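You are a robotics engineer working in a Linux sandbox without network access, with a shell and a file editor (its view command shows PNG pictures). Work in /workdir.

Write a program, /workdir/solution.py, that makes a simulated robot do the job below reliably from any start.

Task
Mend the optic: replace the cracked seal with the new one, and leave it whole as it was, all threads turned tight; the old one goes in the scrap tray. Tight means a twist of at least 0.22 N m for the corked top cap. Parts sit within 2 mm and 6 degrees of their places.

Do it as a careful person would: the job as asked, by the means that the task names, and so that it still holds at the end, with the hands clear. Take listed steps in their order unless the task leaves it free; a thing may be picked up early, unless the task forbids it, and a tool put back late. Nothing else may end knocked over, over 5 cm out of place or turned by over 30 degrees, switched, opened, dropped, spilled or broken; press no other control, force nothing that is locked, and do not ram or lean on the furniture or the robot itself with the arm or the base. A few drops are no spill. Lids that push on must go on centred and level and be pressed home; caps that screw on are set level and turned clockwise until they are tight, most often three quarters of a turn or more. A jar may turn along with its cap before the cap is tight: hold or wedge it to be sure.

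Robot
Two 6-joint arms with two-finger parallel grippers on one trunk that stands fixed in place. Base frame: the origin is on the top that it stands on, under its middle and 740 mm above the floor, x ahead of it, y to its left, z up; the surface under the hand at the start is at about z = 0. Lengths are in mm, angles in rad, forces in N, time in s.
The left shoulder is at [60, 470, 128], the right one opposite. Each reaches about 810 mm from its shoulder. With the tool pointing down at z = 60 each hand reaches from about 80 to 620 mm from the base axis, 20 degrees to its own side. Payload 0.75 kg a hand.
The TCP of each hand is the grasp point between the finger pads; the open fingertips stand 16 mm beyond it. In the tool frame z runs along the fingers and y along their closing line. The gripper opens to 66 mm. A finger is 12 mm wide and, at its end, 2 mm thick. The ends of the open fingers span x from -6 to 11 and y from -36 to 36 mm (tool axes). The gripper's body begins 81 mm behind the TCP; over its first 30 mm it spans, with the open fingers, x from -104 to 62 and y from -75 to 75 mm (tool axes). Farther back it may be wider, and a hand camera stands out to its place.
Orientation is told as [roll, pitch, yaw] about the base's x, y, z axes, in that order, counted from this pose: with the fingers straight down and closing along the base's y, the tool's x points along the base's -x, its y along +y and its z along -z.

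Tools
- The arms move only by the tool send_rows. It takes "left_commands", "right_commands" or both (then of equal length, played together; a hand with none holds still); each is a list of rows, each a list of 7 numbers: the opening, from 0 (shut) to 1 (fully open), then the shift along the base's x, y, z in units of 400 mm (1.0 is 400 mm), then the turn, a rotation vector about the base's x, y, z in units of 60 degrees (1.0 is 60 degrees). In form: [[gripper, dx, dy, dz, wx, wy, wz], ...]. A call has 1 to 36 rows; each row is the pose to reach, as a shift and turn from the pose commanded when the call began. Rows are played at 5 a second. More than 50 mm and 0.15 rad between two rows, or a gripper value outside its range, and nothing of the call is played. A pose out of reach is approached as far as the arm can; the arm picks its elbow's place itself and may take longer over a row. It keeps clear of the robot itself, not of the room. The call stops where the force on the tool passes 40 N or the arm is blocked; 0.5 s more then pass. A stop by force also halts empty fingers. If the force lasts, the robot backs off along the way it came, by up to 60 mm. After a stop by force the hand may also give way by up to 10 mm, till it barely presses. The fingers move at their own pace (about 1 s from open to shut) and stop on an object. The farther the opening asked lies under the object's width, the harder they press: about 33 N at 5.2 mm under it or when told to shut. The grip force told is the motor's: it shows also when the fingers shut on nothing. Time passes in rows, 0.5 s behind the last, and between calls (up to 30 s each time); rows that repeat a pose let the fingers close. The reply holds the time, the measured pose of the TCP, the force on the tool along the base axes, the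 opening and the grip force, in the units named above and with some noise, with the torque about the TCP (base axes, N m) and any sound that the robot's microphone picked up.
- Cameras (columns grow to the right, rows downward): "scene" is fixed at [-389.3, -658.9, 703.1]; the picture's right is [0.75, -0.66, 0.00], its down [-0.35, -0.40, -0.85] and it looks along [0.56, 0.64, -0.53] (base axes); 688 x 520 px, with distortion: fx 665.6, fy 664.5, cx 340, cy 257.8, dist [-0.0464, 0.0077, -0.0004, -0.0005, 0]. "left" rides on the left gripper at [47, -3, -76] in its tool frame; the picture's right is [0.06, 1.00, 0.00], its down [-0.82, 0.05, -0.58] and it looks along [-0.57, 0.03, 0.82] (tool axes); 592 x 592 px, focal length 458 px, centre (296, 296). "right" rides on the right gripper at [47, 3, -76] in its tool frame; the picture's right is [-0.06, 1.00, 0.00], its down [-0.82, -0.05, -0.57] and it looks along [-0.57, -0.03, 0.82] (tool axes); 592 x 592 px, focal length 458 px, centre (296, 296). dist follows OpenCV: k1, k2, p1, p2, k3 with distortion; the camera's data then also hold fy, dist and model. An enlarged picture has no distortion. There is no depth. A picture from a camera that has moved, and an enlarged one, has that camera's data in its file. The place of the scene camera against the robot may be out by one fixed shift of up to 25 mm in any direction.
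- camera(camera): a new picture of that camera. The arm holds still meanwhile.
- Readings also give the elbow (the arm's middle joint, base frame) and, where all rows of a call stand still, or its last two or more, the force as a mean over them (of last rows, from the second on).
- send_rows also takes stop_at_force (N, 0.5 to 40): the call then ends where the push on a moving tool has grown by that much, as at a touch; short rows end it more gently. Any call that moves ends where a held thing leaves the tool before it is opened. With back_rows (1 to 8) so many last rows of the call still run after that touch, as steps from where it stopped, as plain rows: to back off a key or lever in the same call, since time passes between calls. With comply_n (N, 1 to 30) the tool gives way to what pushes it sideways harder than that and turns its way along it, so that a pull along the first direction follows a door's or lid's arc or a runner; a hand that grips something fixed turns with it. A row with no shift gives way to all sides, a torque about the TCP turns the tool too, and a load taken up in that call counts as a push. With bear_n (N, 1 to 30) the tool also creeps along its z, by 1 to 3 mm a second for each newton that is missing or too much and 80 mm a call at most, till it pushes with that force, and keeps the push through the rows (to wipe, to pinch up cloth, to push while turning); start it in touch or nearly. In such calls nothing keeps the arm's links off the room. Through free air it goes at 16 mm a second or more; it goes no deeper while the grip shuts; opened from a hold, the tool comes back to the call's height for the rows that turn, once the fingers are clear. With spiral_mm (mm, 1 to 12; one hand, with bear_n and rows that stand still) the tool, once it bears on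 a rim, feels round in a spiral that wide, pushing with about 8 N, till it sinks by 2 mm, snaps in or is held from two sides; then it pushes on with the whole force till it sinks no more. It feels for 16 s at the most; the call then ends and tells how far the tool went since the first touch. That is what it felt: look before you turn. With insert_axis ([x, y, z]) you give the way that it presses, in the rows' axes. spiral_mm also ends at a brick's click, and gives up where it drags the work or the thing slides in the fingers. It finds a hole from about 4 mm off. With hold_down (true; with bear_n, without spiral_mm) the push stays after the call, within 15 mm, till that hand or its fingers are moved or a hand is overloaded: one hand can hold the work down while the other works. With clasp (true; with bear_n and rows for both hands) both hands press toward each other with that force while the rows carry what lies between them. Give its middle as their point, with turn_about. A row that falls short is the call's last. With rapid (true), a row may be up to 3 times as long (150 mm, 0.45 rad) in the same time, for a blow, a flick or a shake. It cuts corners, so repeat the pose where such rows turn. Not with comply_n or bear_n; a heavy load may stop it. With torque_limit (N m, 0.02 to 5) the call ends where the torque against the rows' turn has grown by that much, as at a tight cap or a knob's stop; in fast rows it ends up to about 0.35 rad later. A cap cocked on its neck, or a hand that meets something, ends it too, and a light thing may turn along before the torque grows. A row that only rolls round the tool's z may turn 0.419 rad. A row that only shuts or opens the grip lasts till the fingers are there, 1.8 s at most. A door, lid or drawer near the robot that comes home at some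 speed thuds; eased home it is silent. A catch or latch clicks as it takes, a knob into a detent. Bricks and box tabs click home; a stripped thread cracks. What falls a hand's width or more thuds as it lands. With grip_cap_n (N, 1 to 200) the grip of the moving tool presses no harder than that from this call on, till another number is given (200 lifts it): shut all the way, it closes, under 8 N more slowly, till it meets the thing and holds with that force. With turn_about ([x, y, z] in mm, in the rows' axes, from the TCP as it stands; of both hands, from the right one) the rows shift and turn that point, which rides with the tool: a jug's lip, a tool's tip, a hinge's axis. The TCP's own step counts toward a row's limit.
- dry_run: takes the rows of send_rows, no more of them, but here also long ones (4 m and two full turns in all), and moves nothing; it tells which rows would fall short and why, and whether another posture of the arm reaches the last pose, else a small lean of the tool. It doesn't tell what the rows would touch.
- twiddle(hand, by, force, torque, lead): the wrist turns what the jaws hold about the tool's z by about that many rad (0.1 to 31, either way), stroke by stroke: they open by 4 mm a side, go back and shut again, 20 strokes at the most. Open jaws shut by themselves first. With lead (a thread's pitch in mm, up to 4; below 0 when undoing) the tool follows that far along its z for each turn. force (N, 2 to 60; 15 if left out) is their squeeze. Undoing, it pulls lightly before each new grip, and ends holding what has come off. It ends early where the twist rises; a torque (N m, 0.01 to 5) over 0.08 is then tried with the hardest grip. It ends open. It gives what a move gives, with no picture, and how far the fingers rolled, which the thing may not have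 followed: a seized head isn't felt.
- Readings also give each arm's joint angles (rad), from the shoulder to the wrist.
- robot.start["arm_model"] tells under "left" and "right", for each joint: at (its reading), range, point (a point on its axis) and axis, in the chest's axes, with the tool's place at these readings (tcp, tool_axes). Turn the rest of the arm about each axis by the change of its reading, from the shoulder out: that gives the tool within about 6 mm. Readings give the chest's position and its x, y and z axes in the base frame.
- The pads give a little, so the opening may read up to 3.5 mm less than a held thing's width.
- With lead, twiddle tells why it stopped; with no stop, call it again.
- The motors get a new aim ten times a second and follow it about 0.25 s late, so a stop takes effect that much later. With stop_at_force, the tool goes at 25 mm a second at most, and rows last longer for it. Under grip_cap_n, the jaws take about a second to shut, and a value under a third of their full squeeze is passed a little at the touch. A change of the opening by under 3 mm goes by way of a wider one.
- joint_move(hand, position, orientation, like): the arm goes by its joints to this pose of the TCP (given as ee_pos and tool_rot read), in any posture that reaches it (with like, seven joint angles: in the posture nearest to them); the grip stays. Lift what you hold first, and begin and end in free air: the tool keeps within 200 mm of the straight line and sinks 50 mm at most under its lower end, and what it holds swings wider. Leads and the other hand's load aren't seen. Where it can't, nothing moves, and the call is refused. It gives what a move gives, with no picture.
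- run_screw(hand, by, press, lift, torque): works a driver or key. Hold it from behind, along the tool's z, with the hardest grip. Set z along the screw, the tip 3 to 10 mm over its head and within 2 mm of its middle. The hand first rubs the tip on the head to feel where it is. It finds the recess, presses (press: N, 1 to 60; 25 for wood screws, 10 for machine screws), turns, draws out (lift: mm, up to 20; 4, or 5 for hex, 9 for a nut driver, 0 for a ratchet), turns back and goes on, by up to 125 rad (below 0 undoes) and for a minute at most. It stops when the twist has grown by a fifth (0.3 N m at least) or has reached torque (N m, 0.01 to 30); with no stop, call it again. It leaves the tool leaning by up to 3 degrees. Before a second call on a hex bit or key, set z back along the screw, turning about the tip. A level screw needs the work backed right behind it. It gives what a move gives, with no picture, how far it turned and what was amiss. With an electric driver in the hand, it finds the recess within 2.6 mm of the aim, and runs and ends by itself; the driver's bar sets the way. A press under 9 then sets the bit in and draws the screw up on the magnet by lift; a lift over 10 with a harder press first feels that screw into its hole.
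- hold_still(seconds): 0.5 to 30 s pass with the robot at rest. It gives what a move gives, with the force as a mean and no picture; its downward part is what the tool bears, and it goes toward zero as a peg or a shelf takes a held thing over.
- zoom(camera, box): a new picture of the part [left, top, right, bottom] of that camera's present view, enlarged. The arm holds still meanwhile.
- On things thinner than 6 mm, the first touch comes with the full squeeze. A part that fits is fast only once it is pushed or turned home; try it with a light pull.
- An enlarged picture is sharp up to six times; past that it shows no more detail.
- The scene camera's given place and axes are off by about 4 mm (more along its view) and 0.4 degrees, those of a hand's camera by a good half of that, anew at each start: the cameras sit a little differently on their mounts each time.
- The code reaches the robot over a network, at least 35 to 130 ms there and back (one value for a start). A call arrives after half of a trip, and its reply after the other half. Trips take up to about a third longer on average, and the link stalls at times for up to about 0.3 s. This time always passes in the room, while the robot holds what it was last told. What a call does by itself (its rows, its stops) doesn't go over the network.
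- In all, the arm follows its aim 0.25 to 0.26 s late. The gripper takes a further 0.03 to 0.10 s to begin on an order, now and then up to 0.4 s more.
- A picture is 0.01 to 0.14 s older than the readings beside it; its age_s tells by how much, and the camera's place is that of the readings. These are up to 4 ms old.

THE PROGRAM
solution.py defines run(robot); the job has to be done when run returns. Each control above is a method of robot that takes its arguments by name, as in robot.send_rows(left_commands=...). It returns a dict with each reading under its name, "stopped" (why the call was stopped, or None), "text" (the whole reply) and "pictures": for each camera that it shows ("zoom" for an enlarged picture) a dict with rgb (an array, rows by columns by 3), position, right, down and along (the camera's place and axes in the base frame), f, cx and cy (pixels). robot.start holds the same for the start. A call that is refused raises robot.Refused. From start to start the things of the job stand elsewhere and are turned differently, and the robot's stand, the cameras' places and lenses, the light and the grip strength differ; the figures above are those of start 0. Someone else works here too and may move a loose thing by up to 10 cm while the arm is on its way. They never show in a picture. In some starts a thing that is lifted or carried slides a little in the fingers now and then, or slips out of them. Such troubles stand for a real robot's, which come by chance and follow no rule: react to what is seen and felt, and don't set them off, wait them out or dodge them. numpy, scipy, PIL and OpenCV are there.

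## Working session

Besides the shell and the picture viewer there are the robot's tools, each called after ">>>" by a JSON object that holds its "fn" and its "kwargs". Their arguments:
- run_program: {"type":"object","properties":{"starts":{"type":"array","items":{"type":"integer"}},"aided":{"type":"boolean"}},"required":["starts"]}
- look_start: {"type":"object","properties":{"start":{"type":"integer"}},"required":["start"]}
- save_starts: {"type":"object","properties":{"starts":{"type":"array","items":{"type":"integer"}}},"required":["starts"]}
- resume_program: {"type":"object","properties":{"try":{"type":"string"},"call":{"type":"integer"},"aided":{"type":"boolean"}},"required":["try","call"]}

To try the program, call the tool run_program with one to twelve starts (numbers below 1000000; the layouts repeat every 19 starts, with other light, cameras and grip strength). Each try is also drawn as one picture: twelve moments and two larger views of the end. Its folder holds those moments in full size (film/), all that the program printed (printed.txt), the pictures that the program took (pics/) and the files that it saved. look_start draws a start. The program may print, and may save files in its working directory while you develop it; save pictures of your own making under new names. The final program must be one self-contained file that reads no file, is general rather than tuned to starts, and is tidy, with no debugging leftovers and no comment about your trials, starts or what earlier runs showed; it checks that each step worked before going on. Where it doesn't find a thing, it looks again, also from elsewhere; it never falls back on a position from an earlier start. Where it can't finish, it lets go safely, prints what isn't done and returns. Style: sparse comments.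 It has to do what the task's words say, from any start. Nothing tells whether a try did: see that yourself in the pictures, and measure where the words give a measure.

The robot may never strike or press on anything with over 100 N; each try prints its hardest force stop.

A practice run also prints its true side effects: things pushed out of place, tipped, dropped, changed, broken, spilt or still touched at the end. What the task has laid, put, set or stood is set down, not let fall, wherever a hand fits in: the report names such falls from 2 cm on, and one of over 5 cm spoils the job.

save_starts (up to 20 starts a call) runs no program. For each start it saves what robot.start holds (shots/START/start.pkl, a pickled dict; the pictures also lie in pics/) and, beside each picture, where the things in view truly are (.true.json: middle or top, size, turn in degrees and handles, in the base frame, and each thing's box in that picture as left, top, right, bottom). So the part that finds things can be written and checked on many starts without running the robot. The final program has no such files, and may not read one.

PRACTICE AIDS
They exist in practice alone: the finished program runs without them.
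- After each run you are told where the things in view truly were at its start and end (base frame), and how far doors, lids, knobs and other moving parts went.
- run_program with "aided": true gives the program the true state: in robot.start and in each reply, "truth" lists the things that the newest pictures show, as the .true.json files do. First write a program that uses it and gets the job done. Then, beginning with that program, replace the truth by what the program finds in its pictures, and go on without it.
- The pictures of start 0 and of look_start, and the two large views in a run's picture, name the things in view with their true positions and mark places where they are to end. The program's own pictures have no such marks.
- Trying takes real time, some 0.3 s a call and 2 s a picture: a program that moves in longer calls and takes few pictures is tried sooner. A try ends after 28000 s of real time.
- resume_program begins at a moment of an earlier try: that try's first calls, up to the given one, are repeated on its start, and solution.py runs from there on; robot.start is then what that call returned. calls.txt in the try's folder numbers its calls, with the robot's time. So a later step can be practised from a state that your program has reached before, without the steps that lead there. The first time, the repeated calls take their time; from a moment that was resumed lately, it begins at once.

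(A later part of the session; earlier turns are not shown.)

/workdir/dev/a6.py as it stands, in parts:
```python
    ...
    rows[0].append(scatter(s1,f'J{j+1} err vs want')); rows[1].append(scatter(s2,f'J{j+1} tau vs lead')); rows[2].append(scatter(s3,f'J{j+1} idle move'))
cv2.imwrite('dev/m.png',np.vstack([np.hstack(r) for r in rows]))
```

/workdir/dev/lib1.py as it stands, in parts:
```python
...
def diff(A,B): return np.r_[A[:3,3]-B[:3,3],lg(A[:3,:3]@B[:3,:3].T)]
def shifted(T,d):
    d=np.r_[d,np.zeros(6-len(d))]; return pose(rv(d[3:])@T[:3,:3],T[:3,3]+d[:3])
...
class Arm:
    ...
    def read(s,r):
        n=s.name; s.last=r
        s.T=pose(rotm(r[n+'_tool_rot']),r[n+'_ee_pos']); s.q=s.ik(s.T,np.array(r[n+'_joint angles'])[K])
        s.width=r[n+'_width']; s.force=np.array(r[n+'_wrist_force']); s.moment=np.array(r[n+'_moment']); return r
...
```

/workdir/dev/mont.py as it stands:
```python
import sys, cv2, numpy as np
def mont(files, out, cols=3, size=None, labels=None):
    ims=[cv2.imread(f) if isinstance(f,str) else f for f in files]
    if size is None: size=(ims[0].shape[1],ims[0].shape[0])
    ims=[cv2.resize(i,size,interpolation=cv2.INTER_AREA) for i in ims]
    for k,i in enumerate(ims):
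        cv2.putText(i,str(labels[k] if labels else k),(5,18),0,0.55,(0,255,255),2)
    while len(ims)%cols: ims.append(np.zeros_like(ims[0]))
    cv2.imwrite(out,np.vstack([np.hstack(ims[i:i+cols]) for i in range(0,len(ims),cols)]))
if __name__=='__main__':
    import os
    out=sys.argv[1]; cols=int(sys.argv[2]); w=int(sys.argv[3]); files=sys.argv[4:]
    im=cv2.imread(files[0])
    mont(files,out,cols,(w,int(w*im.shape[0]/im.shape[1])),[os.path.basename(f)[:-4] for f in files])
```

```bash
cd /workdir
cat > dev/vis1.py <<'EOF'
import numpy as np, cv2
from scipy.spatial.transform import Rotation as Rot
def rv(v): return Rot.from_rotvec(v).as_matrix()
def lg(R): return Rot.from_matrix(R).as_rotvec()
def unit(v): return v/np.linalg.norm(v,axis=-1,keepdims=True)
def pose(R=np.eye(3),p=(0,0,0)):
    T=np.eye(4); T[:3,:3]=R; T[:3,3]=p; return T
inv=np.linalg.inv
def xf(T,P): return np.asarray(P,float)@T[:3,:3].T+T[:3,3]
def tones(rgb):
    a=np.log(rgb+8)
    return np.stack([a.mean(-1),a[...,1]-(a[...,0]+a[...,2])/2,a[...,0]-a[...,2]],-1)
class View:
    def __init__(s,pic):
        s.T=pose(Rot.from_matrix(np.array([pic['right'],pic['down'],pic['along']]).T).as_matrix(),pic['position'])
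        s.f=pic['f']; s.c=np.array([pic['cx'],pic['cy']])-0.5
        s.rgb=pic['rgb']; s.im=cv2.GaussianBlur(s.rgb.astype(np.float32),(0,0),0.7)
        s.clear=np.ones(s.rgb.shape[:2],np.float32)
    def px(s,Pc): return s.f*Pc[...,:2]/Pc[...,2:]+s.c
def sample(im,u):
    u=u.astype(np.float32); return cv2.remap(im,u[...,0],u[...,1],cv2.INTER_LINEAR,borderMode=cv2.BORDER_REPLICATE)
DARK=np.array([2.,0,0]); METAL=np.array([0,10.,0]); BROWN=np.array([0,1.5,-3.]); BLUE=np.array([0,0,3.]); GLASS=np.array([0,8.,8.])
def ring(r,z,w,C,side=0,n=48):
    a=np.arange(n)*2*np.pi/n; N=np.c_[np.cos(a),np.sin(a),0*a]; P=N*r+[0,0,z]
    face=np.sum((C-P)*N,1)
    return np.c_[P,-N[:,1],N[:,0],0*a,N,np.tile(w,(n,1)),face*side>=0]
def line(a,b,N,w,n,seen=True):
    a,b=np.array(a,float),np.array(b,float); t=(np.arange(n)[:,None]+.5)/n
    return np.c_[a+t*(b-a),np.tile(np.r_[unit(b-a),N,w,seen],(n,1))]
def flanks(r0,z0,r1,z1,w,C,n=6):
    k=(r0+(r1-r0)*(C[2]-z0)/(z1-z0))/np.hypot(*C[:2]); out=[]
    for sg in (-1,1):
        a=np.arctan2(C[1],C[0])+sg*np.arccos(np.clip(k,-1,1)); N=np.array([np.cos(a),np.sin(a),0])
        out.append(line(N*r0+[0,0,z0],N*r1+[0,0,z1],N,w,n,abs(k)<.95))
    return np.vstack(out)
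def outline(r0,z0,r1,z1,w,C,n=48,m=6):
    return np.vstack([ring(r0,z0,w,C,1,n),ring(r1,z1,w,C,-1,n),flanks(r0,z0,r1,z1,w,C,m)])
def bore(r,z0,z1,w,C,n=48):
    E=np.vstack([ring(r,z0,-w,C,0,n),ring(r,z1,-w,C,0,n)]); P=E[:,:3]
    Q=P+((z0+z1-2*P[:,2])/(C[2]-P[:,2]))[:,None]*(C-P)
    E[:,12]=np.hypot(Q[:,0],Q[:,1])<r-.5
    return E
def behind(E,C,solids):
    P=E[:,:3]
    for x,y,r,z0,z1 in solids:
        for z in np.linspace(z0,z1,6):
            t=(z-P[:,2])/(C[2]-P[:,2]); Q=P+t[:,None]*(C-P)
            E[(z>P[:,2]+.5)&(t<1)&(np.hypot(Q[:,0]-x,Q[:,1]-y)<r),12]=0
    return E
def raised(E,z): return E+np.eye(13)[2]*z
def search(v,T,E,reach):
    P=xf(T,E[:,:3]); u=v.px(P); t=unit(v.px(P+E[:,3:6]@T[:3,:3].T*.01)-u); n=np.c_[-t[:,1],t[:,0]]
    n*=np.sign(np.sum(n*(v.px(P+E[:,6:9]@T[:3,:3].T*.01)-u),1))[:,None]
    s=np.arange(-reach-4,reach+4.01,.5); r=np.arange(len(E))
    rgb=sum(sample(v.im,u[:,None]+o*t[:,None]+s[None,:,None]*n[:,None]) for o in (-1.5,0,1.5))/3
    f=np.einsum('ijk,ik->ij',tones(rgb),E[:,9:12]); g=f[:,11:-5]-f[:,5:-11]
    i=np.argmax((np.minimum(g,1.5)+.05*g)*np.exp(-.5*(s[8:-8]/reach)**2),1); strength=g[r,i]; i=i+8
    slope=np.einsum('ijk,ik->ij',np.gradient(rgb,axis=1),rgb[r,i+4]-rgb[r,i-4]).clip(1e-6)**2
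    d=s[i]
    for _ in range(4):
        k=slope*np.exp(-.5*((s-d[:,None])/1.2)**2); d=k@s/k.sum(1)
    H,W=v.im.shape[:2]
    ok=(u[:,0]>3)&(u[:,0]<W-4)&(u[:,1]>3)&(u[:,1]<H-4)&(P[:,2]>0)&(E[:,12]>0)&(sample(v.clear,u[None])[0]>.5)
    return u+n*d[:,None],n,np.clip(strength/.4,0,1)**2*ok,ok
def fit(v,T,model,sig=(20,20,20,.1,.1,.1),pivot=(0,0,0),reaches=(30,20,12,8,5,3,3),dbg=None):
    T0=T.copy(); x=np.zeros(6); pv=np.array(pivot,float)
    for reach in reaches:
        E=model(inv(T)[:3,3]); tgt,n,w,ok=search(v,T,E,reach)
        for it in range(4):
            P=xf(T,E[:,:3]); e=np.sum((tgt-v.px(P))*n,1)
            gp=np.c_[n*v.f/P[:,2:],-np.sum(n*P[:,:2],1)*v.f/P[:,2]**2]@T0[:3,:3]
            J=np.c_[gp,np.cross(xf(inv(T0),P)-pv-x[:3],gp)]
            ww=w/(1+(e/(max(.8,reach/(2+2*it))))**2)**1.5
            A=J.T@(J*ww[:,None])
            x+=np.linalg.solve(A+np.diag(4/np.square(sig)),J.T@(ww*e)-4*x/np.square(sig))
            R=rv(x[3:]); T=T0@pose(R,x[:3]+pv-R@pv)
    good=(np.abs(e)<1.5)&(w>.3)
    if dbg is not None:
        k=2; im=cv2.resize(v.rgb[...,::-1].copy(),None,fx=k,fy=k,interpolation=cv2.INTER_CUBIC)
        for a,g_ in zip(v.px(P)[ok],good[ok]): cv2.circle(im,tuple(int(z) for z in ((a+.5)*k-.5)*16),24,(0,255,0) if g_ else (0,0,255),-1,cv2.LINE_AA,4)
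        dbg.append(im)
    return T,good.sum()/max(20,ok.sum()),A/4,(tgt,n,ww,ok)
D=dict(x0=-39.2,x1=59.2,y=54.2,pz=5.7,br=20,bz=46,btr=20,cr0=22.1,cz0=.5,cr1=22.1,cz1=18,kr0=10.5,kr1=9,kz1=39,
       sr=20.5,sz0=.3,sz1=7.7,sh=12.7,tr=20,ti=17.2,wr=9,wz=84,hr=3.5,hz=130,lr=5.6,lz=105)
def cap(C):
    E=np.vstack([outline(D['cr0'],D['cz0'],D['cr1'],D['cz1'],DARK,C,72),outline(D['kr0'],D['cz1'],D['kr1'],D['kz1'],BROWN,C,36)])
    return behind(E,C,[(0,0,8.5,18,39)])
def seal(w): return lambda C:np.vstack([outline(D['sr'],D['sz0'],D['sr'],D['sz1'],w,C,64,2),bore(D['sh'],0,11,w,C)])
def tube(C): return np.vstack([outline(D['tr'],0,D['tr'],42,GLASS,C,64,10),bore(D['ti'],0,42,GLASS,C)])
def optic(parts):
    def model(C):
        x0,x1,y,z=D['x0'],D['x1'],D['y'],D['pz']
        E=[line([x0,-51,z],[x0,51,z],[-1,0,0],METAL,30),line([x1,-51,z],[x1,51,z],[1,0,0],METAL,30),
           line([-36,y,z],[56,y,z],[0,1,0],METAL,30),line([-36,-y,z],[56,-y,z],[0,-1,0],METAL,30),ring(D['br'],D['bz'],DARK,C,1)]
        solids=[(0,0,19.5,48,70),(44,0,15,6,60),(28,0,14,48,60),(0,0,9,70,88),(0,0,6,88,131)]
        if not parts: E+=[ring(D['btr'],69.7,DARK,C,-1)]
        if 'old' in parts or 'new' in parts:
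            S=raised(seal(BROWN if 'old' in parts else BLUE)(C-[0,0,70]),70)[:132]
            E+=[S]
            solids+=[(0,0,20,70,77)]
        if 'tube' in parts: solids+=[(0,0,20.3,78,120)]
        if 'cap' in parts: E+=[raised(cap(C-[0,0,120]),120)]; solids+=[(0,0,21,121,137),(0,0,8.5,138,159)]
        if 'tube' not in parts: E+=[ring(D['wr'],D['wz'],-DARK,C)]
        return behind(np.vstack(E),C,solids[:3]+solids[5:]+([] if 'tube' in parts else [(0,0,8,86,88),(0,0,6,88,131)]))
    return model
EOF
cat > dev/b1.py <<'EOF'
import pickle,sys,glob; sys.path.insert(0,'dev')
exec(open('dev/vis1.py').read()); exec(open('dev/lib1.py').read())
from mont import mont
am,log=pickle.load(open('runs/015_start15/log.pkl','rb'))
for i,l in enumerate(log): print(i,l['tag'],l['arm'],l['pic']['f'],l['T'][:3,3],l['width'],l['pic']['rgb'].shape)
for f in sorted(glob.glob('runs/*/log.pkl')):
    try:
        a,l=pickle.load(open(f,'rb')); print(f,len(l),[x['tag'] for x in l][:12])
    except Exception as e: print(f,e)
EOF
python3 dev/b1.py | cut -c1-150
```

```text
0 whole right 458.4 [109.8  10.9 218.9] 66.0 (592, 592, 3)
1 side left 458.4 [139.6 219.9 115.9] 66.0 (592, 592, 3)
2 whole left 904.6 [139.6 219.9 115.9] 66.0 (592, 592, 3)
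3 whole right 458.4 [142.3   8.6 185. ] 66.0 (592, 592, 3)
4 whole right 458.4 [141.8   9.5 186.2] 66.0 (592, 592, 3)
5 whole right 458.4 [142.9   9.3 187.2] 66.0 (592, 592, 3)
6 whole right 458.4 [142.4   8.9 185.7] 66.0 (592, 592, 3)
7 capopen right 458.4 [142.1   8.9 134.7] 66.0 (592, 592, 3)
8 capgrip right 458.4 [142.   10.1 135.1] 41.4 (592, 592, 3)
9 capopen right 458.4 [142.3   9.1 139.7] 65.8 (592, 592, 3)
10 capgrip right 458.4 [142.3   9.3 139.4] 41.6 (592, 592, 3)
11 corked top capheld right 458.4 [141.8   9.3 175.3] 41.6 (592, 592, 3)
12 corked top capheld left 904.6 [139.6 219.9 115.9] 66.0 (592, 592, 3)
13 corked top capheld right 458.4 [ 149.2 -109.9   31.5] 41.4 (592, 592, 3)
14 corked top capset right 458.4 [ 150.  -103.2   20. ] 66.0 (592, 592, 3)
15 corked top captable right 458.4 [ 150.  -109.5   68.2] 66.0 (592, 592, 3)
16 corked top captable right 458.4 [ 149.4 -108.8  200.9] 66.0 (592, 592, 3)
17 aftercorked top cap right 458.4 [141.7   9.9 167.4] 66.0 (592, 592, 3)
18 aftercorked top cap left 1356.9 [139.6 219.9 115.9] 66.0 (592, 592, 3)
19 tubeopen right 458.4 [141.6   9.  102.8] 66.0 (592, 592, 3)
20 tubegrip right 458.4 [141.5   9.4 103. ] 39.4 (592, 592, 3)
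21 sight tubeheld right 458.4 [142.1  11.5 176.7] 39.4 (592, 592, 3)
22 sight tubeheld left 904.6 [139.6 219.9 115.9] 66.0 (592, 592, 3)
23 sight tubeheld right 458.4 [  78.8 -139.1   38.8] 39.4 (592, 592, 3)
24 sight tubeset right 458.4 [  80.5 -138.7   22.7] 66.0 (592, 592, 3)
25 sight tubetable right 458.4 [  80.3 -139.8   78.1] 66.0 (592, 592, 3)
26 sight tubetable right 458.4 [  80.2 -139.3  201.5] 66.0 (592, 592, 3)
27 aftersight tube right 458.4 [141.7   9.9 166. ] 66.0 (592, 592, 3)
28 aftersight tube left 1356.9 [139.6 219.9 115.9] 66.0 (592, 592, 3)
29 sealhover right 458.4 [142.3  10.3 126.3] 66.0 (592, 592, 3)
30 sealopen right 458.4 [143.    9.5  83.6] 66.0 (592, 592, 3)
31 sealopen left 1356.9 [139.6 219.9 115.9] 66.0 (592, 592, 3)
32 sealgrip right 458.4 [142.3   9.2  83.5] 41.8 (592, 592, 3)
33 sealgrip left 1356.9 [139.6 219.9 115.9] 66.0 (592, 592, 3)
34 cracked sealheld right 458.4 [142.9   8.6 161.1] 40.2 (592, 592, 3)
35 cracked sealheld left 904.6 [139.6 219.9 115.9] 66.0 (592, 592, 3)
36 cracked sealheld right 458.4 [ 149.6 -190.6   29.6] 40.2 (592, 592, 3)
37 cracked sealset right 458.4 [ 147.2 -190.4   17.1] 65.8 (592, 592, 3)
38 cracked sealtable right 458.4 [ 149.5 -190.2   64.9] 65.8 (592, 592, 3)
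39 cracked sealtable right 458.4 [ 151.5 -190.4  201.3] 65.8 (592, 592, 3)
40 aftercracked seal right 458.4 [141.4   9.6 166.1] 65.8 (592, 592, 3)
41 aftercracked seal left 1356.9 [139.6 219.9 115.9] 66.0 (592, 592, 3)
42 bare right 458.4 [141.8   9.4 156.9] 65.8 (592, 592, 3)
43 bare right 458.4 [141.5   9.3 157.1] 65.8 (592, 592, 3)
44 bare left 2261.6 [139.6 219.9 115.9] 66.0 (592, 592, 3)
45 bare left 2261.6 [139.6 219.9 115.9] 66.0 (592, 592, 3)
46 bare left 458.4 [137.9 164.3 105.8] 66.0 (592, 592, 3)
47 bare left 1356.9 [137.9 164.3 105.8] 66.0 (592, 592, 3)
runs/003_start12/log.pkl too many values to unpack (expected 2)
runs/004_start0/log.pkl not enough values to unpack (expected 2, got 1)
runs/004_start1/log.pkl not enough values to unpack (expected 2, got 1)
runs/004_start14/log.pkl not enough values to unpack (expected 2, got 1)
runs/004_start2/log.pkl not enough values to unpack (expected 2, got 1)
runs/004_start5/log.pkl not enough values to unpack (expected 2, got 1)
runs/004_start7/log.pkl not enough values to unpack (expected 2, got 1)
runs/005_start12/log.pkl too many values to unpack (expected 2)
runs/007_start15/log.pkl 24 [None, None, None, None, None, None, None, None, None, None, None, None]
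runs/007_start18/log.pkl 24 [None, None, None, None, None, None, None, None, None, None, None, None]
runs/008_start15/log.pkl 15 [None, None, None, None, None, None, None, None, None, None, None, None]
runs/010_start15/log.pkl 10 [None, 'side', 'sidez', None, 'tw', 'tw', 'tw', 'tw', 'tw', 'tw']
runs/013_start15/log.pkl 12 [None, 'side', None, 'tw', 'tw', 'tw', 'tw', 'tw', 'tw', 'tw', 'tw', 'capup']
runs/015_start15/log.pkl 48 ['whole', 'side', 'whole', 'whole', 'whole', 'whole', 'whole', 'capopen', 'capgrip', 'capopen', 'capgrip', 'corked top cap
```

```bash
cd /workdir; cat > dev/b2.py <<'EOF'
import pickle,sys,glob; sys.path.insert(0,'dev')
exec(open('dev/vis1.py').read()); exec(open('dev/lib1.py').read())
from mont import mont
import os
if os.path.exists('dev/D.pkl'): D.update(pickle.load(open('dev/D.pkl','rb')))
W=('old','tube','cap'); items=[]
def world(l,c): return shifted(l['T'],c)@inv(l['T'])@View(l['pic']).T
def track(log,O,stage):
    cs={}
    for i,l in enumerate(log):
        parts=stage(i,l)
        if parts is None: continue
        v=View(l['pic']); c=cs.get(l['arm']); best=None
        for c0 in ([c] if c is not None and l['pic']['f']>600 else [np.zeros(6)]+([c] if c is not None else [])):
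            R=fit(v,inv(world(l,c0))@O,optic(parts),pivot=(0,0,100),reaches=(40,30,20,12,8,5,3,3) if l['pic']['f']<600 and c0 is not c else (16,12,8,5,3,3))
            if best is None or R[1]>best[1]: best=R
        T,sc=best[:2]; d=diff(O@inv(T)@inv(v.T)@l['T'],l['T'])
        print(i,l['tag'],l['arm'],'%.2f'%sc,d[:3],np.degrees(d[3:]))
        if sc>.5:
            if l['pic']['f']<600: cs[l['arm']]=d
            items.append([v,T,optic(parts),(0,0,100),str(i)])
    return cs
O=pose(np.eye(3),[140,10,0])
am,log=pickle.load(open('runs/015_start15/log.pkl','rb'))
st={**{i:W for i in (0,1,2,3,4,5,6,7)},**{i:W[:2] for i in (12,17,18)},**{i:W[:1] for i in (22,27,28,29,30)},**{i:() for i in (35,40,41,42,43,46)}}
track(log,O,lambda i,l:st.get(i))
c=np.r_[-2.1,.5,4,np.radians([.45,1,2.8])]
for idx,name,m,h in (((11,13,14,15,16),'corked top cap',cap,20),((21,23,24,25,26),'sight tube',tube,21),((34,36,37,38,39),'cracked seal',seal(BROWN),5.5)):
    for i in idx:
        l=log[i]; v=View(l['pic']); p=[t for t in l['truth'] if t['name']==name][0]['centre']
        T,sc,_,_=fit(v,inv(world(l,c))@pose(np.eye(3),np.array(p)-[0,0,h]),m,pivot=(0,0,h),sig=(8,8,8,.05,.05,.001))
        print(i,name,'%.2f'%sc,xf(world(l,c)@T,[0,0,h]),p)
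        if sc>.4: items.append([v,T,m,(0,0,h),str(i)])
for s in (15,18):
    am,log=pickle.load(open('runs/007_start%d/log.pkl'%s,'rb'))
    track(log[::2],O,lambda i,l:W)
pickle.dump([(it[1],it[4]) for it in items],open('dev/poses.pkl','wb'))
keys=list(D); D0=dict(D); prior=dict.fromkeys(keys,1.); prior.update(kz1=.3,sz0=.2,sz1=.3,pz=.15,tr=.1,br=.1,cz0=.2,btr=.1,y=.2)
for rnd in range(4):
    Hs=np.zeros((len(keys),)*2); g=np.zeros(len(keys)); scs=[]
    for it in items:
        v,T,m,pv,_=it
        T,sc,A,(tgt,n,w,ok)=fit(v,T,m,pivot=pv,reaches=(5,3,3),sig=(20,20,20,.1,.1,.1 if pv[2]==100 else .001)); it[1]=T; scs.append(sc)
        C=inv(T)[:3,3]; res=lambda T,E: np.sum((tgt-v.px(xf(T,E[:,:3])))*n,1)
        E=m(C); e=res(T,E); Jp=np.array([(res(T@pose(rv(d[3:]),d[:3]),E)-e)/1e-4 for d in np.eye(6)*1e-4]).T; Jd=[]
        for k in keys:
            D[k]+=1e-3; Jd.append((res(T,m(C))-e)/1e-3); D[k]-=1e-3
        Jd=np.array(Jd).T; w=w*(458/v.f)
        Ap=Jp.T@(Jp*w[:,None])+np.eye(6)*1e-3; B=Jp.T@(Jd*w[:,None])
        Jr=Jd-Jp@np.linalg.solve(Ap,B); Hs+=Jr.T@(Jr*w[:,None]); g+=Jr.T@(w*e)
    pw=np.array([10/prior[k]**2 for k in keys]); dd=np.array([D[k]-D0[k] for k in keys])
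    step=-np.linalg.solve(Hs+np.diag(pw),g+pw*dd)
    for k,s_ in zip(keys,step): D[k]+=s_
    print(rnd,np.mean(scs),{k:round(float(D[k]),2) for k in keys})
pickle.dump(D,open('dev/D_new.pkl','wb'))
dbg=[];lab=[]
for v,T,m,pv,t in items[:38]:
    fit(v,T,m,pivot=pv,reaches=(3,),dbg=dbg); lab.append(t)
pickle.dump((dbg,lab),open('/tmp/dbg.pkl','wb'))
sel=[lab.index(x) for x in sys.argv[1:] if x in lab]
mont([dbg[i] for i in sel],'dev/m.png',3,(660,660),[lab[i] for i in sel])
EOF
time python3 dev/b2.py 2 5 7 28 42 41 14 25 38
```

```text
0 whole right 0.73 [-6.44  3.25  7.3 ] [0.48 1.18 2.72]
1 side left 0.55 [-2.41  1.23 -1.5 ] [ 2.59 -5.35 -2.68]
2 whole left 0.42 [-2.17  3.19 -1.95] [ 2.33 -5.47 -2.74]
3 whole right 0.68 [-5.27  3.28  6.82] [0.52 1.43 2.65]
4 whole right 0.70 [-4.88 -3.89  7.4 ] [1.19 1.04 2.81]
5 whole right 0.69 [-5.14  2.91  7.09] [0.55 1.37 2.65]
6 whole right 0.65 [0.29 5.18 7.62] [-0.45  1.02  2.57]
7 capopen right 0.56 [0.33 4.91 6.06] [-0.82  1.05  2.5 ]
12 corked top capheld left 0.53 [-1.82 -0.29 -4.74] [ 2.01 -5.2  -2.72]
17 aftercorked top cap right 0.86 [-3.51 -1.22  7.08] [-0.24  1.46  2.62]
18 aftercorked top cap left 0.54 [ -0.74 -14.76   0.47] [ 4.07 -4.95 -3.18]
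22 sight tubeheld left 0.50 [-0.21  5.57  0.49] [ 2.57 -5.14 -2.91]
27 aftersight tube right 0.75 [-2.41 -1.95 -1.89] [1.22 2.28 2.97]
28 aftersight tube left 0.45 [-1.29 -6.63  0.75] [ 3.49 -5.15 -2.93]
29 sealhover right 0.73 [-3.04 -1.2  -0.39] [1.13 2.21 2.55]
30 sealopen right 0.70 [-4.43 -0.54  1.95] [-0.42  1.71  3.79]
35 cracked sealheld left 0.61 [-1.83 -2.1  -5.85] [ 1.91 -5.02 -2.67]
40 aftercracked seal right 0.68 [-4.84  0.48  7.07] [-0.82  1.08  2.66]
41 aftercracked seal left 0.49 [-3.68  3.97 -3.75] [ 1.92 -5.51 -2.31]
42 bare right 0.80 [-2.53  2.8   6.94] [0.69 2.4  2.46]
43 bare right 0.71 [0.26 1.   6.56] [1.8  0.93 2.59]
46 bare left 0.59 [-3.27 15.01  4.31] [ 4.48 -5.56 -3.3 ]
11 corked top cap 0.50 [142.59  12.9  175.54] [140.0, 9.0, 180.0]
13 corked top cap 0.52 [ 149.65 -104.93   31.92] [147.0, -110.0, 36.0]
14 corked top cap 0.55 [150.33 -98.58  18.03] [148.0, -102.0, 20.0]
15 corked top cap 0.70 [150.94 -98.56  16.13] [148.0, -102.0, 20.0]
16 corked top cap 0.98 [150.76 -99.18  16.44] [148.0, -102.0, 20.0]
21 sight tube 0.84 [142.24  16.75 171.33] [140.0, 13.0, 173.0]
23 sight tube 0.91 [  79.31 -133.62   33.02] [76.0, -137.0, 35.0]
24 sight tube 0.97 [  80.76 -133.95   19.65] [78.0, -137.0, 21.0]
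25 sight tube 0.98 [  81.28 -133.77   18.58] [78.0, -137.0, 21.0]
26 sight tube 0.90 [  81.91 -133.1    17.13] [78.0, -137.0, 21.0]
34 cracked seal 0.78 [143.34  11.4  153.5 ] [141.0, 10.0, 151.0]
36 cracked seal 0.77 [ 149.65 -187.8    21.89] [148.0, -188.0, 19.0]
37 cracked seal 0.79 [ 147.95 -187.71    8.43] [146.0, -188.0, 6.0]
38 cracked seal 0.88 [ 148.31 -187.49   10.76] [146.0, -188.0, 6.0]
39 cracked seal 0.97 [ 148.75 -187.98   17.25] [146.0, -188.0, 6.0]
0 None left 0.70 [ -3.61 -12.24  -1.17] [-0.99 -3.75 -2.53]
1 None left 0.69 [-1.25 -7.94 -0.03] [-0.08 -4.04 -2.54]
2 None left 0.76 [ 1.94 -8.46  0.17] [ 0.8  -3.36 -4.25]
3 None left 0.74 [-0.99 -7.35  2.81] [ 0.52 -2.39 -4.41]
4 None left 0.68 [ 1.39 -3.03 -0.8 ] [-0.93 -4.   -2.93]
5 None left 0.68 [ -1.74 -12.82  -1.03] [-1.19 -3.57 -2.58]
6 None right 0.72 [-6.71  2.95  7.46] [0.45 1.15 2.76]
7 None right 0.69 [-5.06 -2.25  8.09] [0.08 0.92 2.69]
8 None right 0.78 [-5.49 -0.91  6.78] [-0.53  1.26  2.43]
9 None right 0.82 [-6.91 -1.54  9.56] [-0.84  1.96  1.94]
10 None right 0.68 [-5.29 -2.53 10.61] [-0.17  1.11  2.75]
11 None right 0.72 [-4.97  4.2   7.27] [0.48 1.25 2.71]
0 None left 0.70 [  1.65 -11.27   1.46] [-0.35 -4.96 -0.74]
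1 None left 0.64 [  1.15 -11.65   2.58] [ 0.44 -5.22 -0.83]
2 None left 0.75 [  4.63 -12.12   1.95] [ 1.27 -4.45 -3.07]
3 None left 0.73 [ 1.47 -9.42  4.77] [ 0.8  -4.49 -3.57]
4 None left 0.72 [ 4.38 -7.06  3.69] [ 0.09 -5.18 -1.19]
5 None left 0.68 [  2.45 -10.51   1.55] [-0.44 -4.85 -0.57]
6 None right 0.73 [-11.36   7.84   6.01] [2.79 1.57 3.36]
7 None right 0.70 [-9.77  3.6   5.31] [2.81 1.35 3.26]
8 None right 0.75 [-10.07   6.92   4.1 ] [1.99 1.6  2.65]
9 None right 0.81 [-12.94   6.1    7.51] [1.43 2.33 2.02]
10 None right 0.66 [-10.57   4.65   7.85] [2.32 1.44 3.25]
11 None right 0.75 [-10.01   8.62   5.46] [2.78 1.63 3.32]
0 0.7221984308253361 {'x0': -38.96, 'x1': 59.3, 'y': 54.18, 'pz': 5.77, 'br': 20.09, 'bz': 46.07, 'btr': 20.01, 'cr0': 22.11, 'cz0': 0.54, 'cr1': 22.15, 'cz1': 17.16, 'kr0': 10.52, 'kr1': 8.93, 'kz1': 39.03, 'sr': 20.83, 'sz0': 0.16, 'sz1': 7.68, 'sh': 13.07, 'tr': 20.01, 'ti': 17.04, 'wr': 9.25, 'wz': 83.79, 'hr': 3.5, 'hz': 130.0, 'lr': 5.6, 'lz': 105.0}
1 0.7726557103464939 {'x0': -38.73, 'x1': 59.41, 'y': 54.13, 'pz': 5.79, 'br': 20.13, 'bz': 46.12, 'btr': 20.01, 'cr0': 22.09, 'cz0': 0.6, 'cr1': 22.15, 'cz1': 16.57, 'kr0': 10.5, 'kr1': 8.88, 'kz1': 39.06, 'sr': 21.07, 'sz0': 0.08, 'sz1': 7.61, 'sh': 13.27, 'tr': 20.01, 'ti': 16.97, 'wr': 9.4, 'wz': 83.66, 'hr': 3.5, 'hz': 130.0, 'lr': 5.6, 'lz': 105.0}
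2 0.8109642927597481 {'x0': -38.54, 'x1': 59.53, 'y': 54.1, 'pz': 5.81, 'br': 20.15, 'bz': 46.18, 'btr': 20.01, 'cr0': 22.03, 'cz0': 0.64, 'cr1': 22.12, 'cz1': 16.32, 'kr0': 10.46, 'kr1': 8.87, 'kz1': 39.08, 'sr': 21.24, 'sz0': 0.02, 'sz1': 7.54, 'sh': 13.4, 'tr': 20.02, 'ti': 16.93, 'wr': 9.49, 'wz': 83.53, 'hr': 3.5, 'hz': 130.0, 'lr': 5.6, 'lz': 105.0}
3 0.8194273664512046 {'x0': -38.46, 'x1': 59.54, 'y': 54.05, 'pz': 5.81, 'br': 20.16, 'bz': 46.25, 'btr': 20.01, 'cr0': 21.97, 'cz0': 0.63, 'cr1': 22.14, 'cz1': 16.06, 'kr0': 10.51, 'kr1': 8.85, 'kz1': 39.15, 'sr': 21.32, 'sz0': 0.0, 'sz1': 7.51, 'sh': 13.47, 'tr': 20.02, 'ti': 16.9, 'wr': 9.56, 'wz': 83.46, 'hr': 3.5, 'hz': 130.0, 'lr': 5.6, 'lz': 105.0}
real	0m57.707s
user	0m56.314s
sys	0m1.522s
```

View /workdir/dev/m.png

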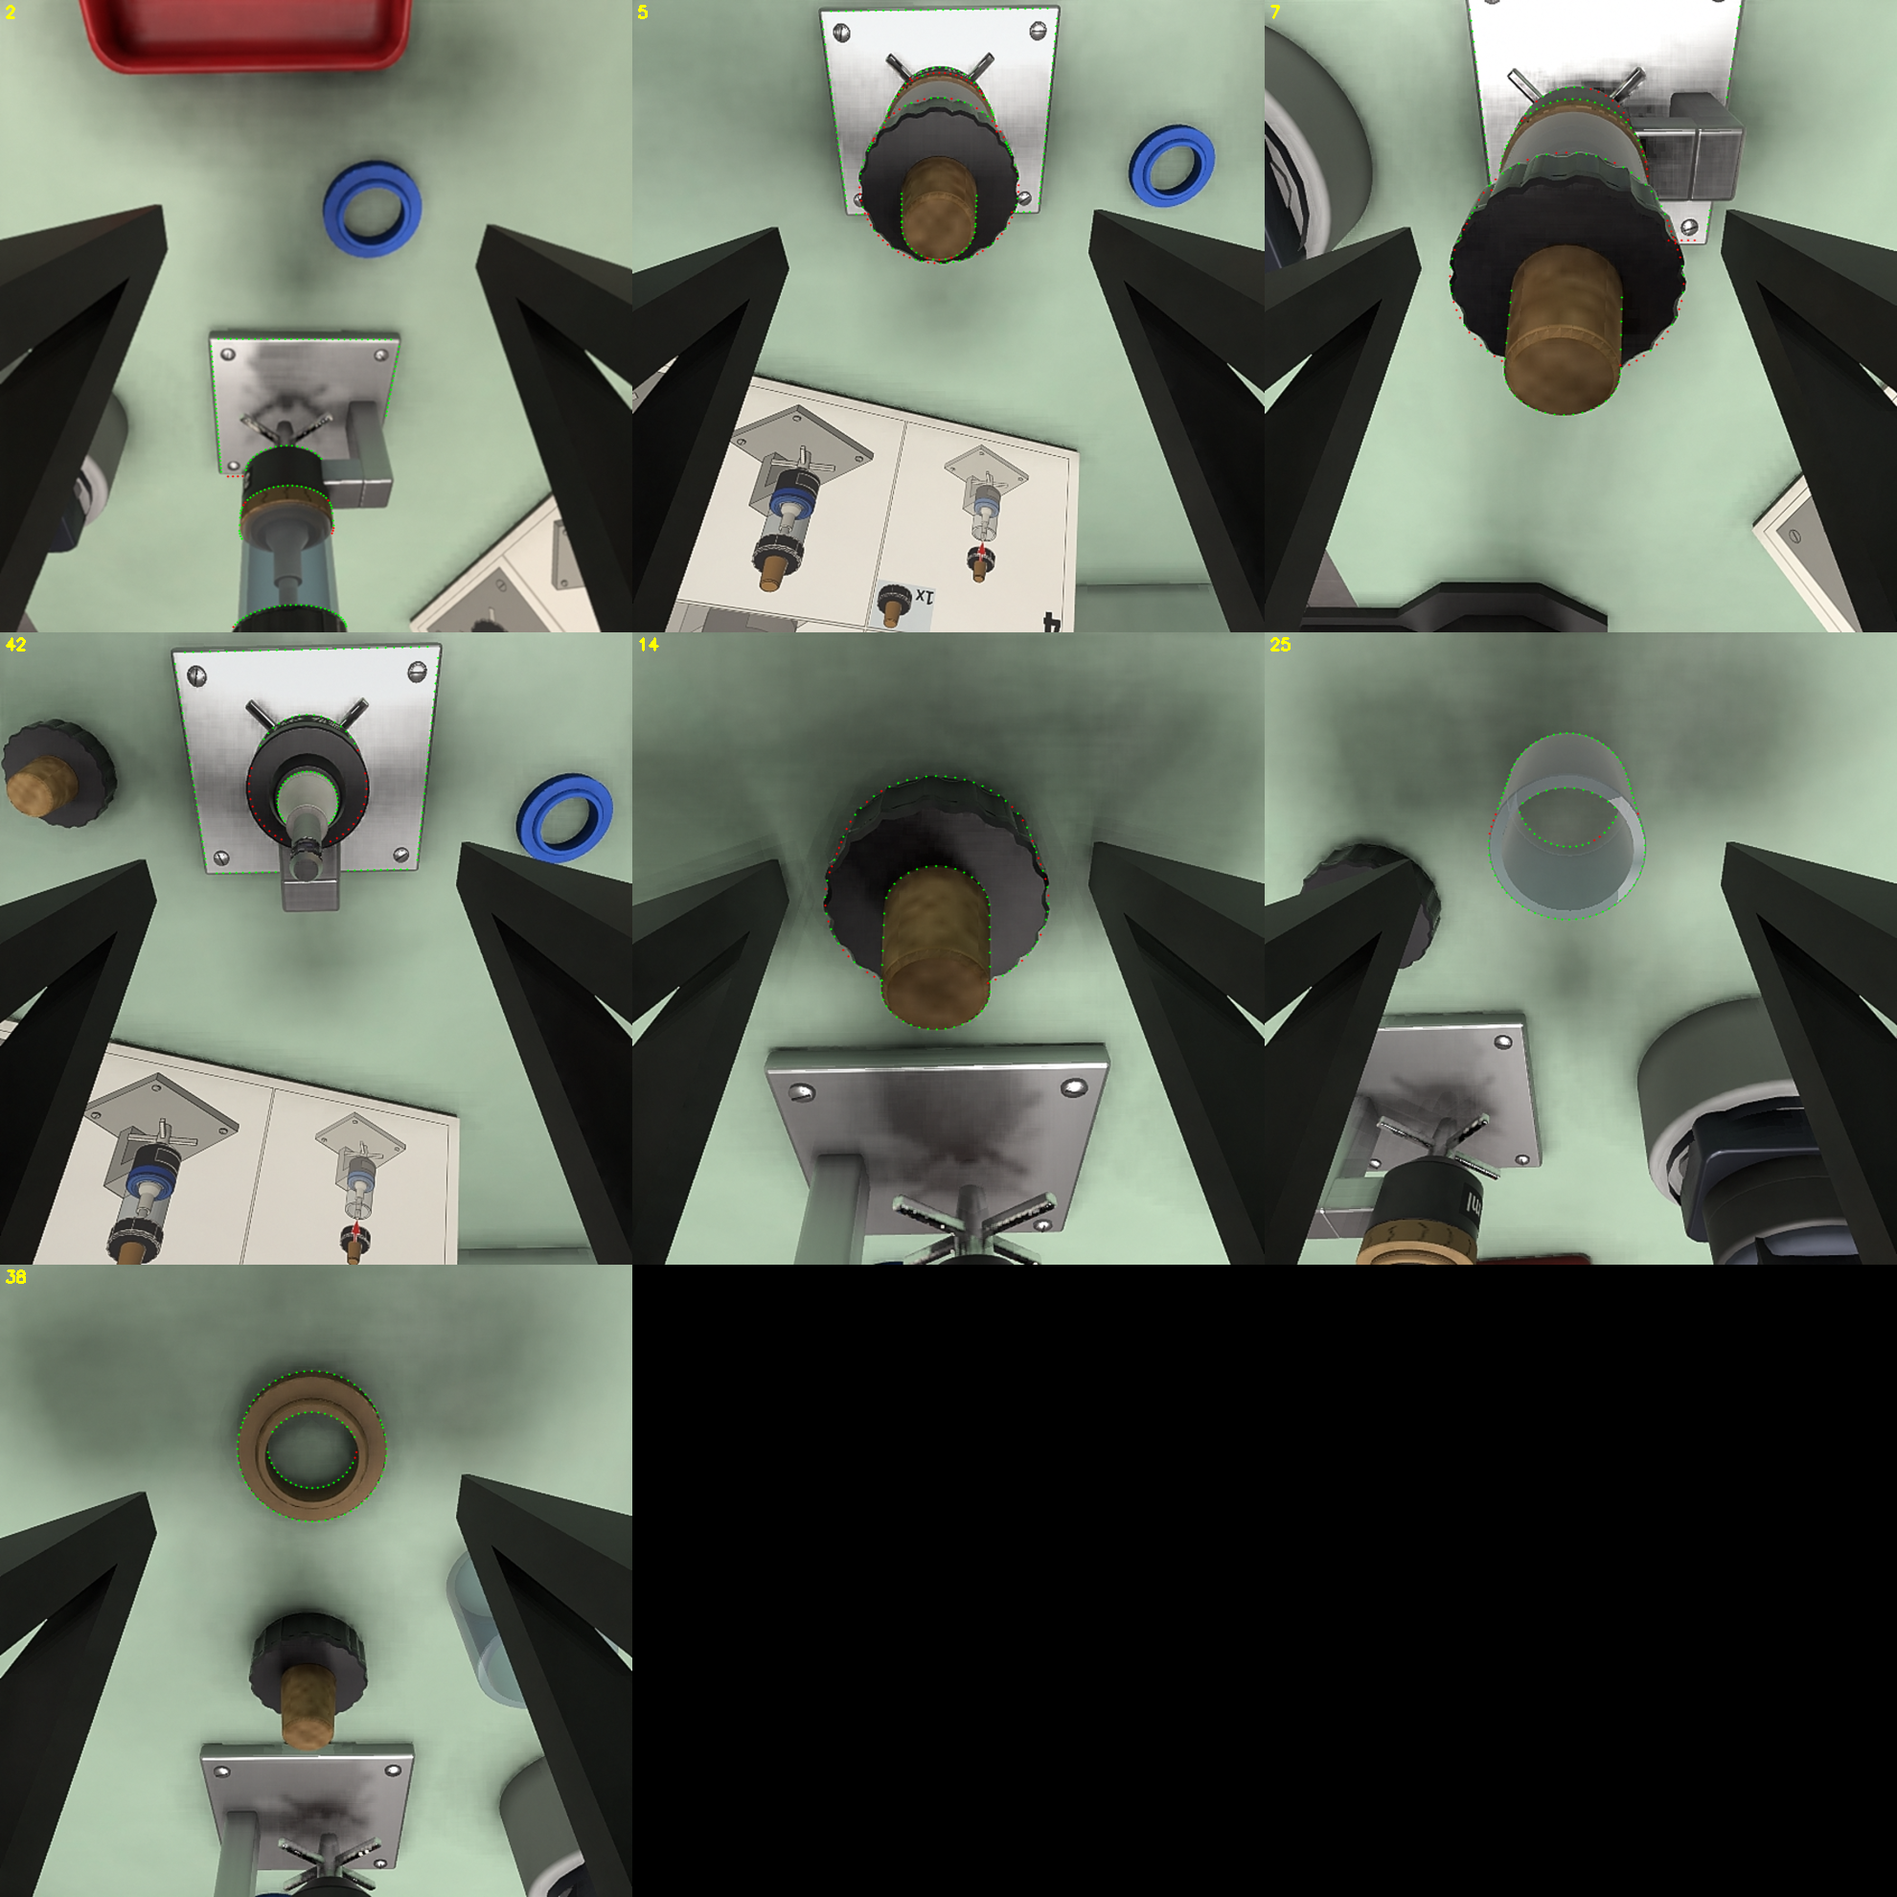

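```bash
cd /workdir; python3 - <<'EOF'
import pickle
D=pickle.load(open('dev/D_new.pkl','rb')); D.update(br=20.9,btr=20.9,sr=21.45,sh=13.55,sz0=.2,sz1=7.7,cz1=15.5,kz1=39.3,bz=47,pz=5.8,cz0=.5); pickle.dump(D,open('dev/D.pkl','wb'))
EOF
sed -i 's/br=.1,cz0=.2,btr=.1,y=.2/cz0=.2,y=.5,sr=.1/; s/range(4):/range(9):/; s/pw=np.array(\[10/pw=np.array([5/' dev/b2.py; time python3 dev/b2.py 2 5 7 28 42 41 17 46 35 | cut -c1-420 | tail -72
```

```text
0 whole right 0.96 [-6.44  3.2   6.44] [0.47 0.98 2.78]
1 side left 0.69 [-4.73  0.59 -1.5 ] [ 2.64 -5.59 -2.09]
2 whole left 0.52 [-8.68  0.97 -0.58] [ 2.83 -5.14 -1.06]
3 whole right 0.82 [-5.96  3.29  5.53] [0.5  1.   2.67]
4 whole right 0.82 [-5.07 -2.94  5.42] [0.38 0.85 2.62]
5 whole right 0.79 [-5.79  2.93  5.79] [0.53 0.96 2.67]
6 whole right 0.79 [0.07 3.66 5.44] [0.61 0.78 2.82]
7 capopen right 0.76 [0.3  4.11 5.29] [0.68 0.78 2.53]
12 corked top capheld left 0.61 [-8.96  2.18 -0.97] [ 2.62 -5.39 -0.99]
17 aftercorked top cap right 0.92 [-5.64 -3.01  5.8 ] [0.3  0.57 2.65]
18 aftercorked top cap left 0.53 [-8.38  0.88 -0.33] [ 2.83 -5.55 -1.18]
22 sight tubeheld left 0.58 [-4.98  3.81 -0.71] [ 2.52 -5.75 -1.97]
27 aftersight tube right 0.88 [-4.96 -2.8   5.72] [0.35 0.79 2.68]
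28 aftersight tube left 0.54 [-8.18  3.67 -0.91] [ 2.52 -5.64 -1.2 ]
29 sealhover right 0.81 [-4.4  -2.91  5.42] [0.38 0.8  2.58]
30 sealopen right 0.80 [-4.75 -2.81  5.39] [0.38 0.81 2.39]
35 cracked sealheld left 0.52 [-1.99 -3.46 -7.14] [ 1.77 -5.31 -2.62]
40 aftercracked seal right 0.88 [-5.34 -1.91  5.85] [-0.    0.7   2.65]
41 aftercracked seal left 0.46 [-8.92  3.51 -1.67] [ 2.4  -5.65 -1.05]
42 bare right 0.92 [-6.06  3.17  5.39] [0.5  0.86 2.58]
43 bare right 0.89 [-0.14  3.25  5.63] [1.01 0.61 2.63]
46 bare left 0.54 [-1.63 12.61  2.86] [ 4.36 -5.05 -3.38]
11 corked top cap 0.56 [142.62  13.06 177.49] [140.0, 9.0, 180.0]
13 corked top cap 0.71 [ 149.55 -106.45   33.94] [147.0, -110.0, 36.0]
14 corked top cap 0.75 [150.28 -99.01  18.5 ] [148.0, -102.0, 20.0]
15 corked top cap 0.87 [150.79 -99.28  18.33] [148.0, -102.0, 20.0]
16 corked top cap 0.98 [150.75 -99.3   18.37] [148.0, -102.0, 20.0]
21 sight tube 0.91 [142.19  16.63 171.43] [140.0, 13.0, 173.0]
23 sight tube 0.97 [  79.26 -133.75   33.15] [76.0, -137.0, 35.0]
24 sight tube 0.99 [  80.71 -134.07   19.76] [78.0, -137.0, 21.0]
25 sight tube 0.95 [  81.26 -133.96   19.  ] [78.0, -137.0, 21.0]
26 sight tube 0.88 [  81.91 -133.34   18.19] [78.0, -137.0, 21.0]
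34 cracked seal 0.79 [143.41  13.59 150.09] [141.0, 10.0, 151.0]
36 cracked seal 0.81 [ 149.71 -185.63   18.59] [148.0, -188.0, 19.0]
37 cracked seal 0.85 [ 148.04 -185.45    4.89] [146.0, -188.0, 6.0]
38 cracked seal 0.98 [ 148.33 -185.18    5.04] [146.0, -188.0, 6.0]
39 cracked seal 0.99 [ 148.69 -185.68    5.62] [146.0, -188.0, 6.0]
0 None left 0.93 [ -3.36 -12.24  -1.89] [-0.99 -3.9  -2.53]
1 None left 0.93 [-1.49 -8.02 -1.13] [-0.11 -4.23 -2.58]
2 None left 0.95 [ 1.82 -9.19  0.46] [ 1.01 -3.66 -4.25]
3 None left 0.81 [-1.16 -7.    0.84] [ 0.18 -3.39 -4.48]
4 None left 0.96 [ 0.89 -4.24 -0.83] [-0.72 -4.22 -2.88]
5 None left 0.90 [ -2.1  -12.86  -1.79] [-1.15 -3.87 -2.63]
6 None right 0.95 [-6.78  2.93  6.46] [0.45 0.92 2.76]
7 None right 0.91 [-5.22 -3.01  6.48] [0.36 0.75 2.72]
8 None right 0.96 [-5.99 -0.28  6.9 ] [-0.65  1.04  2.26]
9 None right 0.94 [-7.1  -1.12  7.07] [-0.47  1.12  1.99]
10 None right 0.84 [-5.63 -4.51  5.79] [0.72 0.82 2.83]
11 None right 0.95 [-5.27  4.2   6.27] [0.46 0.96 2.73]
0 None left 0.92 [  1.82 -11.3    0.78] [-0.34 -5.13 -0.74]
1 None left 0.91 [  0.87 -11.47   1.18] [ 0.32 -5.43 -0.86]
2 None left 0.95 [  4.39 -13.03   2.23] [ 1.53 -4.76 -3.04]
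3 None left 0.84 [  2.47 -10.78   2.75] [ 0.54 -4.49 -3.58]
4 None left 0.94 [ 4.26 -6.88  0.69] [-0.29 -5.41 -1.24]
5 None left 0.90 [  2.18 -10.48   0.96] [-0.41 -5.08 -0.73]
6 None right 0.95 [-11.39   7.88   5.32] [2.78 1.36 3.34]
7 None right 0.89 [-10.08   4.     4.33] [2.77 1.14 3.29]
8 None right 0.92 [-10.41   7.92   4.39] [1.72 1.38 2.52]
9 None right 0.92 [-12.81   6.7    5.14] [1.75 1.64 2.08]
10 None right 0.84 [-11.19   2.27   3.13] [3.29 1.08 3.3 ]
11 None right 0.95 [-10.13   8.57   4.72] [2.78 1.41 3.35]
0 0.8399343643076578 {'x0': -38.63, 'x1': 59.29, 'y': 54.06, 'pz': 5.84, 'br': 20.87, 'bz': 47.16, 'btr': 21.09, 'cr0': 21.97, 'cz0': 0.53, 'cr1': 22.2, 'cz1': 15.45, 'kr0': 10.54, 'kr1': 8.83, 'kz1': 39.29, 'sr': 21.49, 'sz0': -0.0, 'sz1': 7.56, 'sh': 13.59, 'tr': 20.05, 'ti': 16.89, 'wr': 9.62, 'wz': 83.33, 'hr': 3.5, 'hz': 130.0, 'lr': 5.6, 'lz': 105.0}
1 0.8433131720940473 {'x0': -38.72, 'x1': 59.2, 'y': 54.07, 'pz': 5.86, 'br': 20.87, 'bz': 47.21, 'btr': 21.14, 'cr0': 21.96, 'cz0': 0.54, 'cr1': 22.27, 'cz1': 15.39, 'kr0': 10.55, 'kr1': 8.82, 'kz1': 39.29, 'sr': 21.51, 'sz0': -0.06, 'sz1': 7.51, 'sh': 13.63, 'tr': 20.06, 'ti': 16.86, 'wr': 9.68, 'wz': 83.25, 'hr': 3.5, 'hz': 130.0, 'lr': 5.6, 'lz': 105.0}
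2 0.8436899922697844 {'x0': -38.77, 'x1': 59.16, 'y': 54.07, 'pz': 5.86, 'br': 20.88, 'bz': 47.23, 'btr': 21.16, 'cr0': 21.96, 'cz0': 0.53, 'cr1': 22.32, 'cz1': 15.33, 'kr0': 10.55, 'kr1': 8.83, 'kz1': 39.29, 'sr': 21.52, 'sz0': -0.09, 'sz1': 7.5, 'sh': 13.65, 'tr': 20.06, 'ti': 16.84, 'wr': 9.73, 'wz': 83.12, 'hr': 3.5, 'hz': 130.0, 'lr': 5.6, 'lz': 105.0}
3 0.8457031649017146 {'x0': -38.8, 'x1': 59.15, 'y': 54.08, 'pz': 5.87, 'br': 20.89, 'bz': 47.24, 'btr': 21.17, 'cr0': 21.96, 'cz0': 0.54, 'cr1': 22.37, 'cz1': 15.27, 'kr0': 10.56, 'kr1': 8.83, 'kz1': 39.29, 'sr': 21.53, 'sz0': -0.09, 'sz1': 7.48, 'sh': 13.67, 'tr': 20.06, 'ti': 16.83, 'wr': 9.79, 'wz': 82.89, 'hr': 3.5, 'hz': 130.0, 'lr': 5.6, 'lz': 105.0}
4 0.8448702111125186 {'x0': -38.81, 'x1': 59.15, 'y': 54.08, 'pz': 5.87, 'br': 20.9, 'bz': 47.25, 'btr': 21.16, 'cr0': 21.96, 'cz0': 0.54, 'cr1': 22.4, 'cz1': 15.23, 'kr0': 10.56, 'kr1': 8.83, 'kz1': 39.3, 'sr': 21.53, 'sz0': -0.09, 'sz1': 7.48, 'sh': 13.68, 'tr': 20.06, 'ti': 16.84, 'wr': 9.83, 'wz': 82.6, 'hr': 3.5, 'hz': 130.0, 'lr': 5.6, 'lz': 105.0}
5 0.8467905383681243 {'x0': -38.82, 'x1': 59.15, 'y': 54.09, 'pz': 5.88, 'br': 20.91, 'bz': 47.26, 'btr': 21.16, 'cr0': 21.95, 'cz0': 0.54, 'cr1': 22.42, 'cz1': 15.21, 'kr0': 10.57, 'kr1': 8.84, 'kz1': 39.31, 'sr': 21.54, 'sz0': -0.09, 'sz1': 7.49, 'sh': 13.69, 'tr': 20.06, 'ti': 16.83, 'wr': 9.86, 'wz': 82.37, 'hr': 3.5, 'hz': 130.0, 'lr': 5.6, 'lz': 105.0}
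6 0.8477012682397518 {'x0': -38.83, 'x1': 59.16, 'y': 54.1, 'pz': 5.88, 'br': 20.91, 'bz': 47.27, 'btr': 21.16, 'cr0': 21.94, 'cz0': 0.53, 'cr1': 22.44, 'cz1': 15.17, 'kr0': 10.58, 'kr1': 8.84, 'kz1': 39.33, 'sr': 21.54, 'sz0': -0.09, 'sz1': 7.48, 'sh': 13.69, 'tr': 20.06, 'ti': 16.83, 'wr': 9.88, 'wz': 82.24, 'hr': 3.5, 'hz': 130.0, 'lr': 5.6, 'lz': 105.0}
7 0.8497673405987419 {'x0': -38.83, 'x1': 59.17, 'y': 54.1, 'pz': 5.88, 'br': 20.92, 'bz': 47.27, 'btr': 21.15, 'cr0': 21.93, 'cz0': 0.53, 'cr1': 22.45, 'cz1': 15.13, 'kr0': 10.59, 'kr1': 8.83, 'kz1': 39.33, 'sr': 21.54, 'sz0': -0.09, 'sz1': 7.48, 'sh': 13.69, 'tr': 20.06, 'ti': 16.83, 'wr': 9.9, 'wz': 82.17, 'hr': 3.5, 'hz': 130.0, 'lr': 5.6, 'lz': 105.0}
8 0.8503182460691023 {'x0': -38.83, 'x1': 59.17, 'y': 54.1, 'pz': 5.89, 'br': 20.92, 'bz': 47.28, 'btr': 21.15, 'cr0': 21.92, 'cz0': 0.52, 'cr1': 22.46, 'cz1': 15.1, 'kr0': 10.6, 'kr1': 8.83, 'kz1': 39.34, 'sr': 21.54, 'sz0': -0.09, 'sz1': 7.48, 'sh': 13.7, 'tr': 20.06, 'ti': 16.83, 'wr': 9.9, 'wz': 82.13, 'hr': 3.5, 'hz': 130.0, 'lr': 5.6, 'lz': 105.0}
real	2m7.613s
user	2m5.306s
sys	0m1.543s
```

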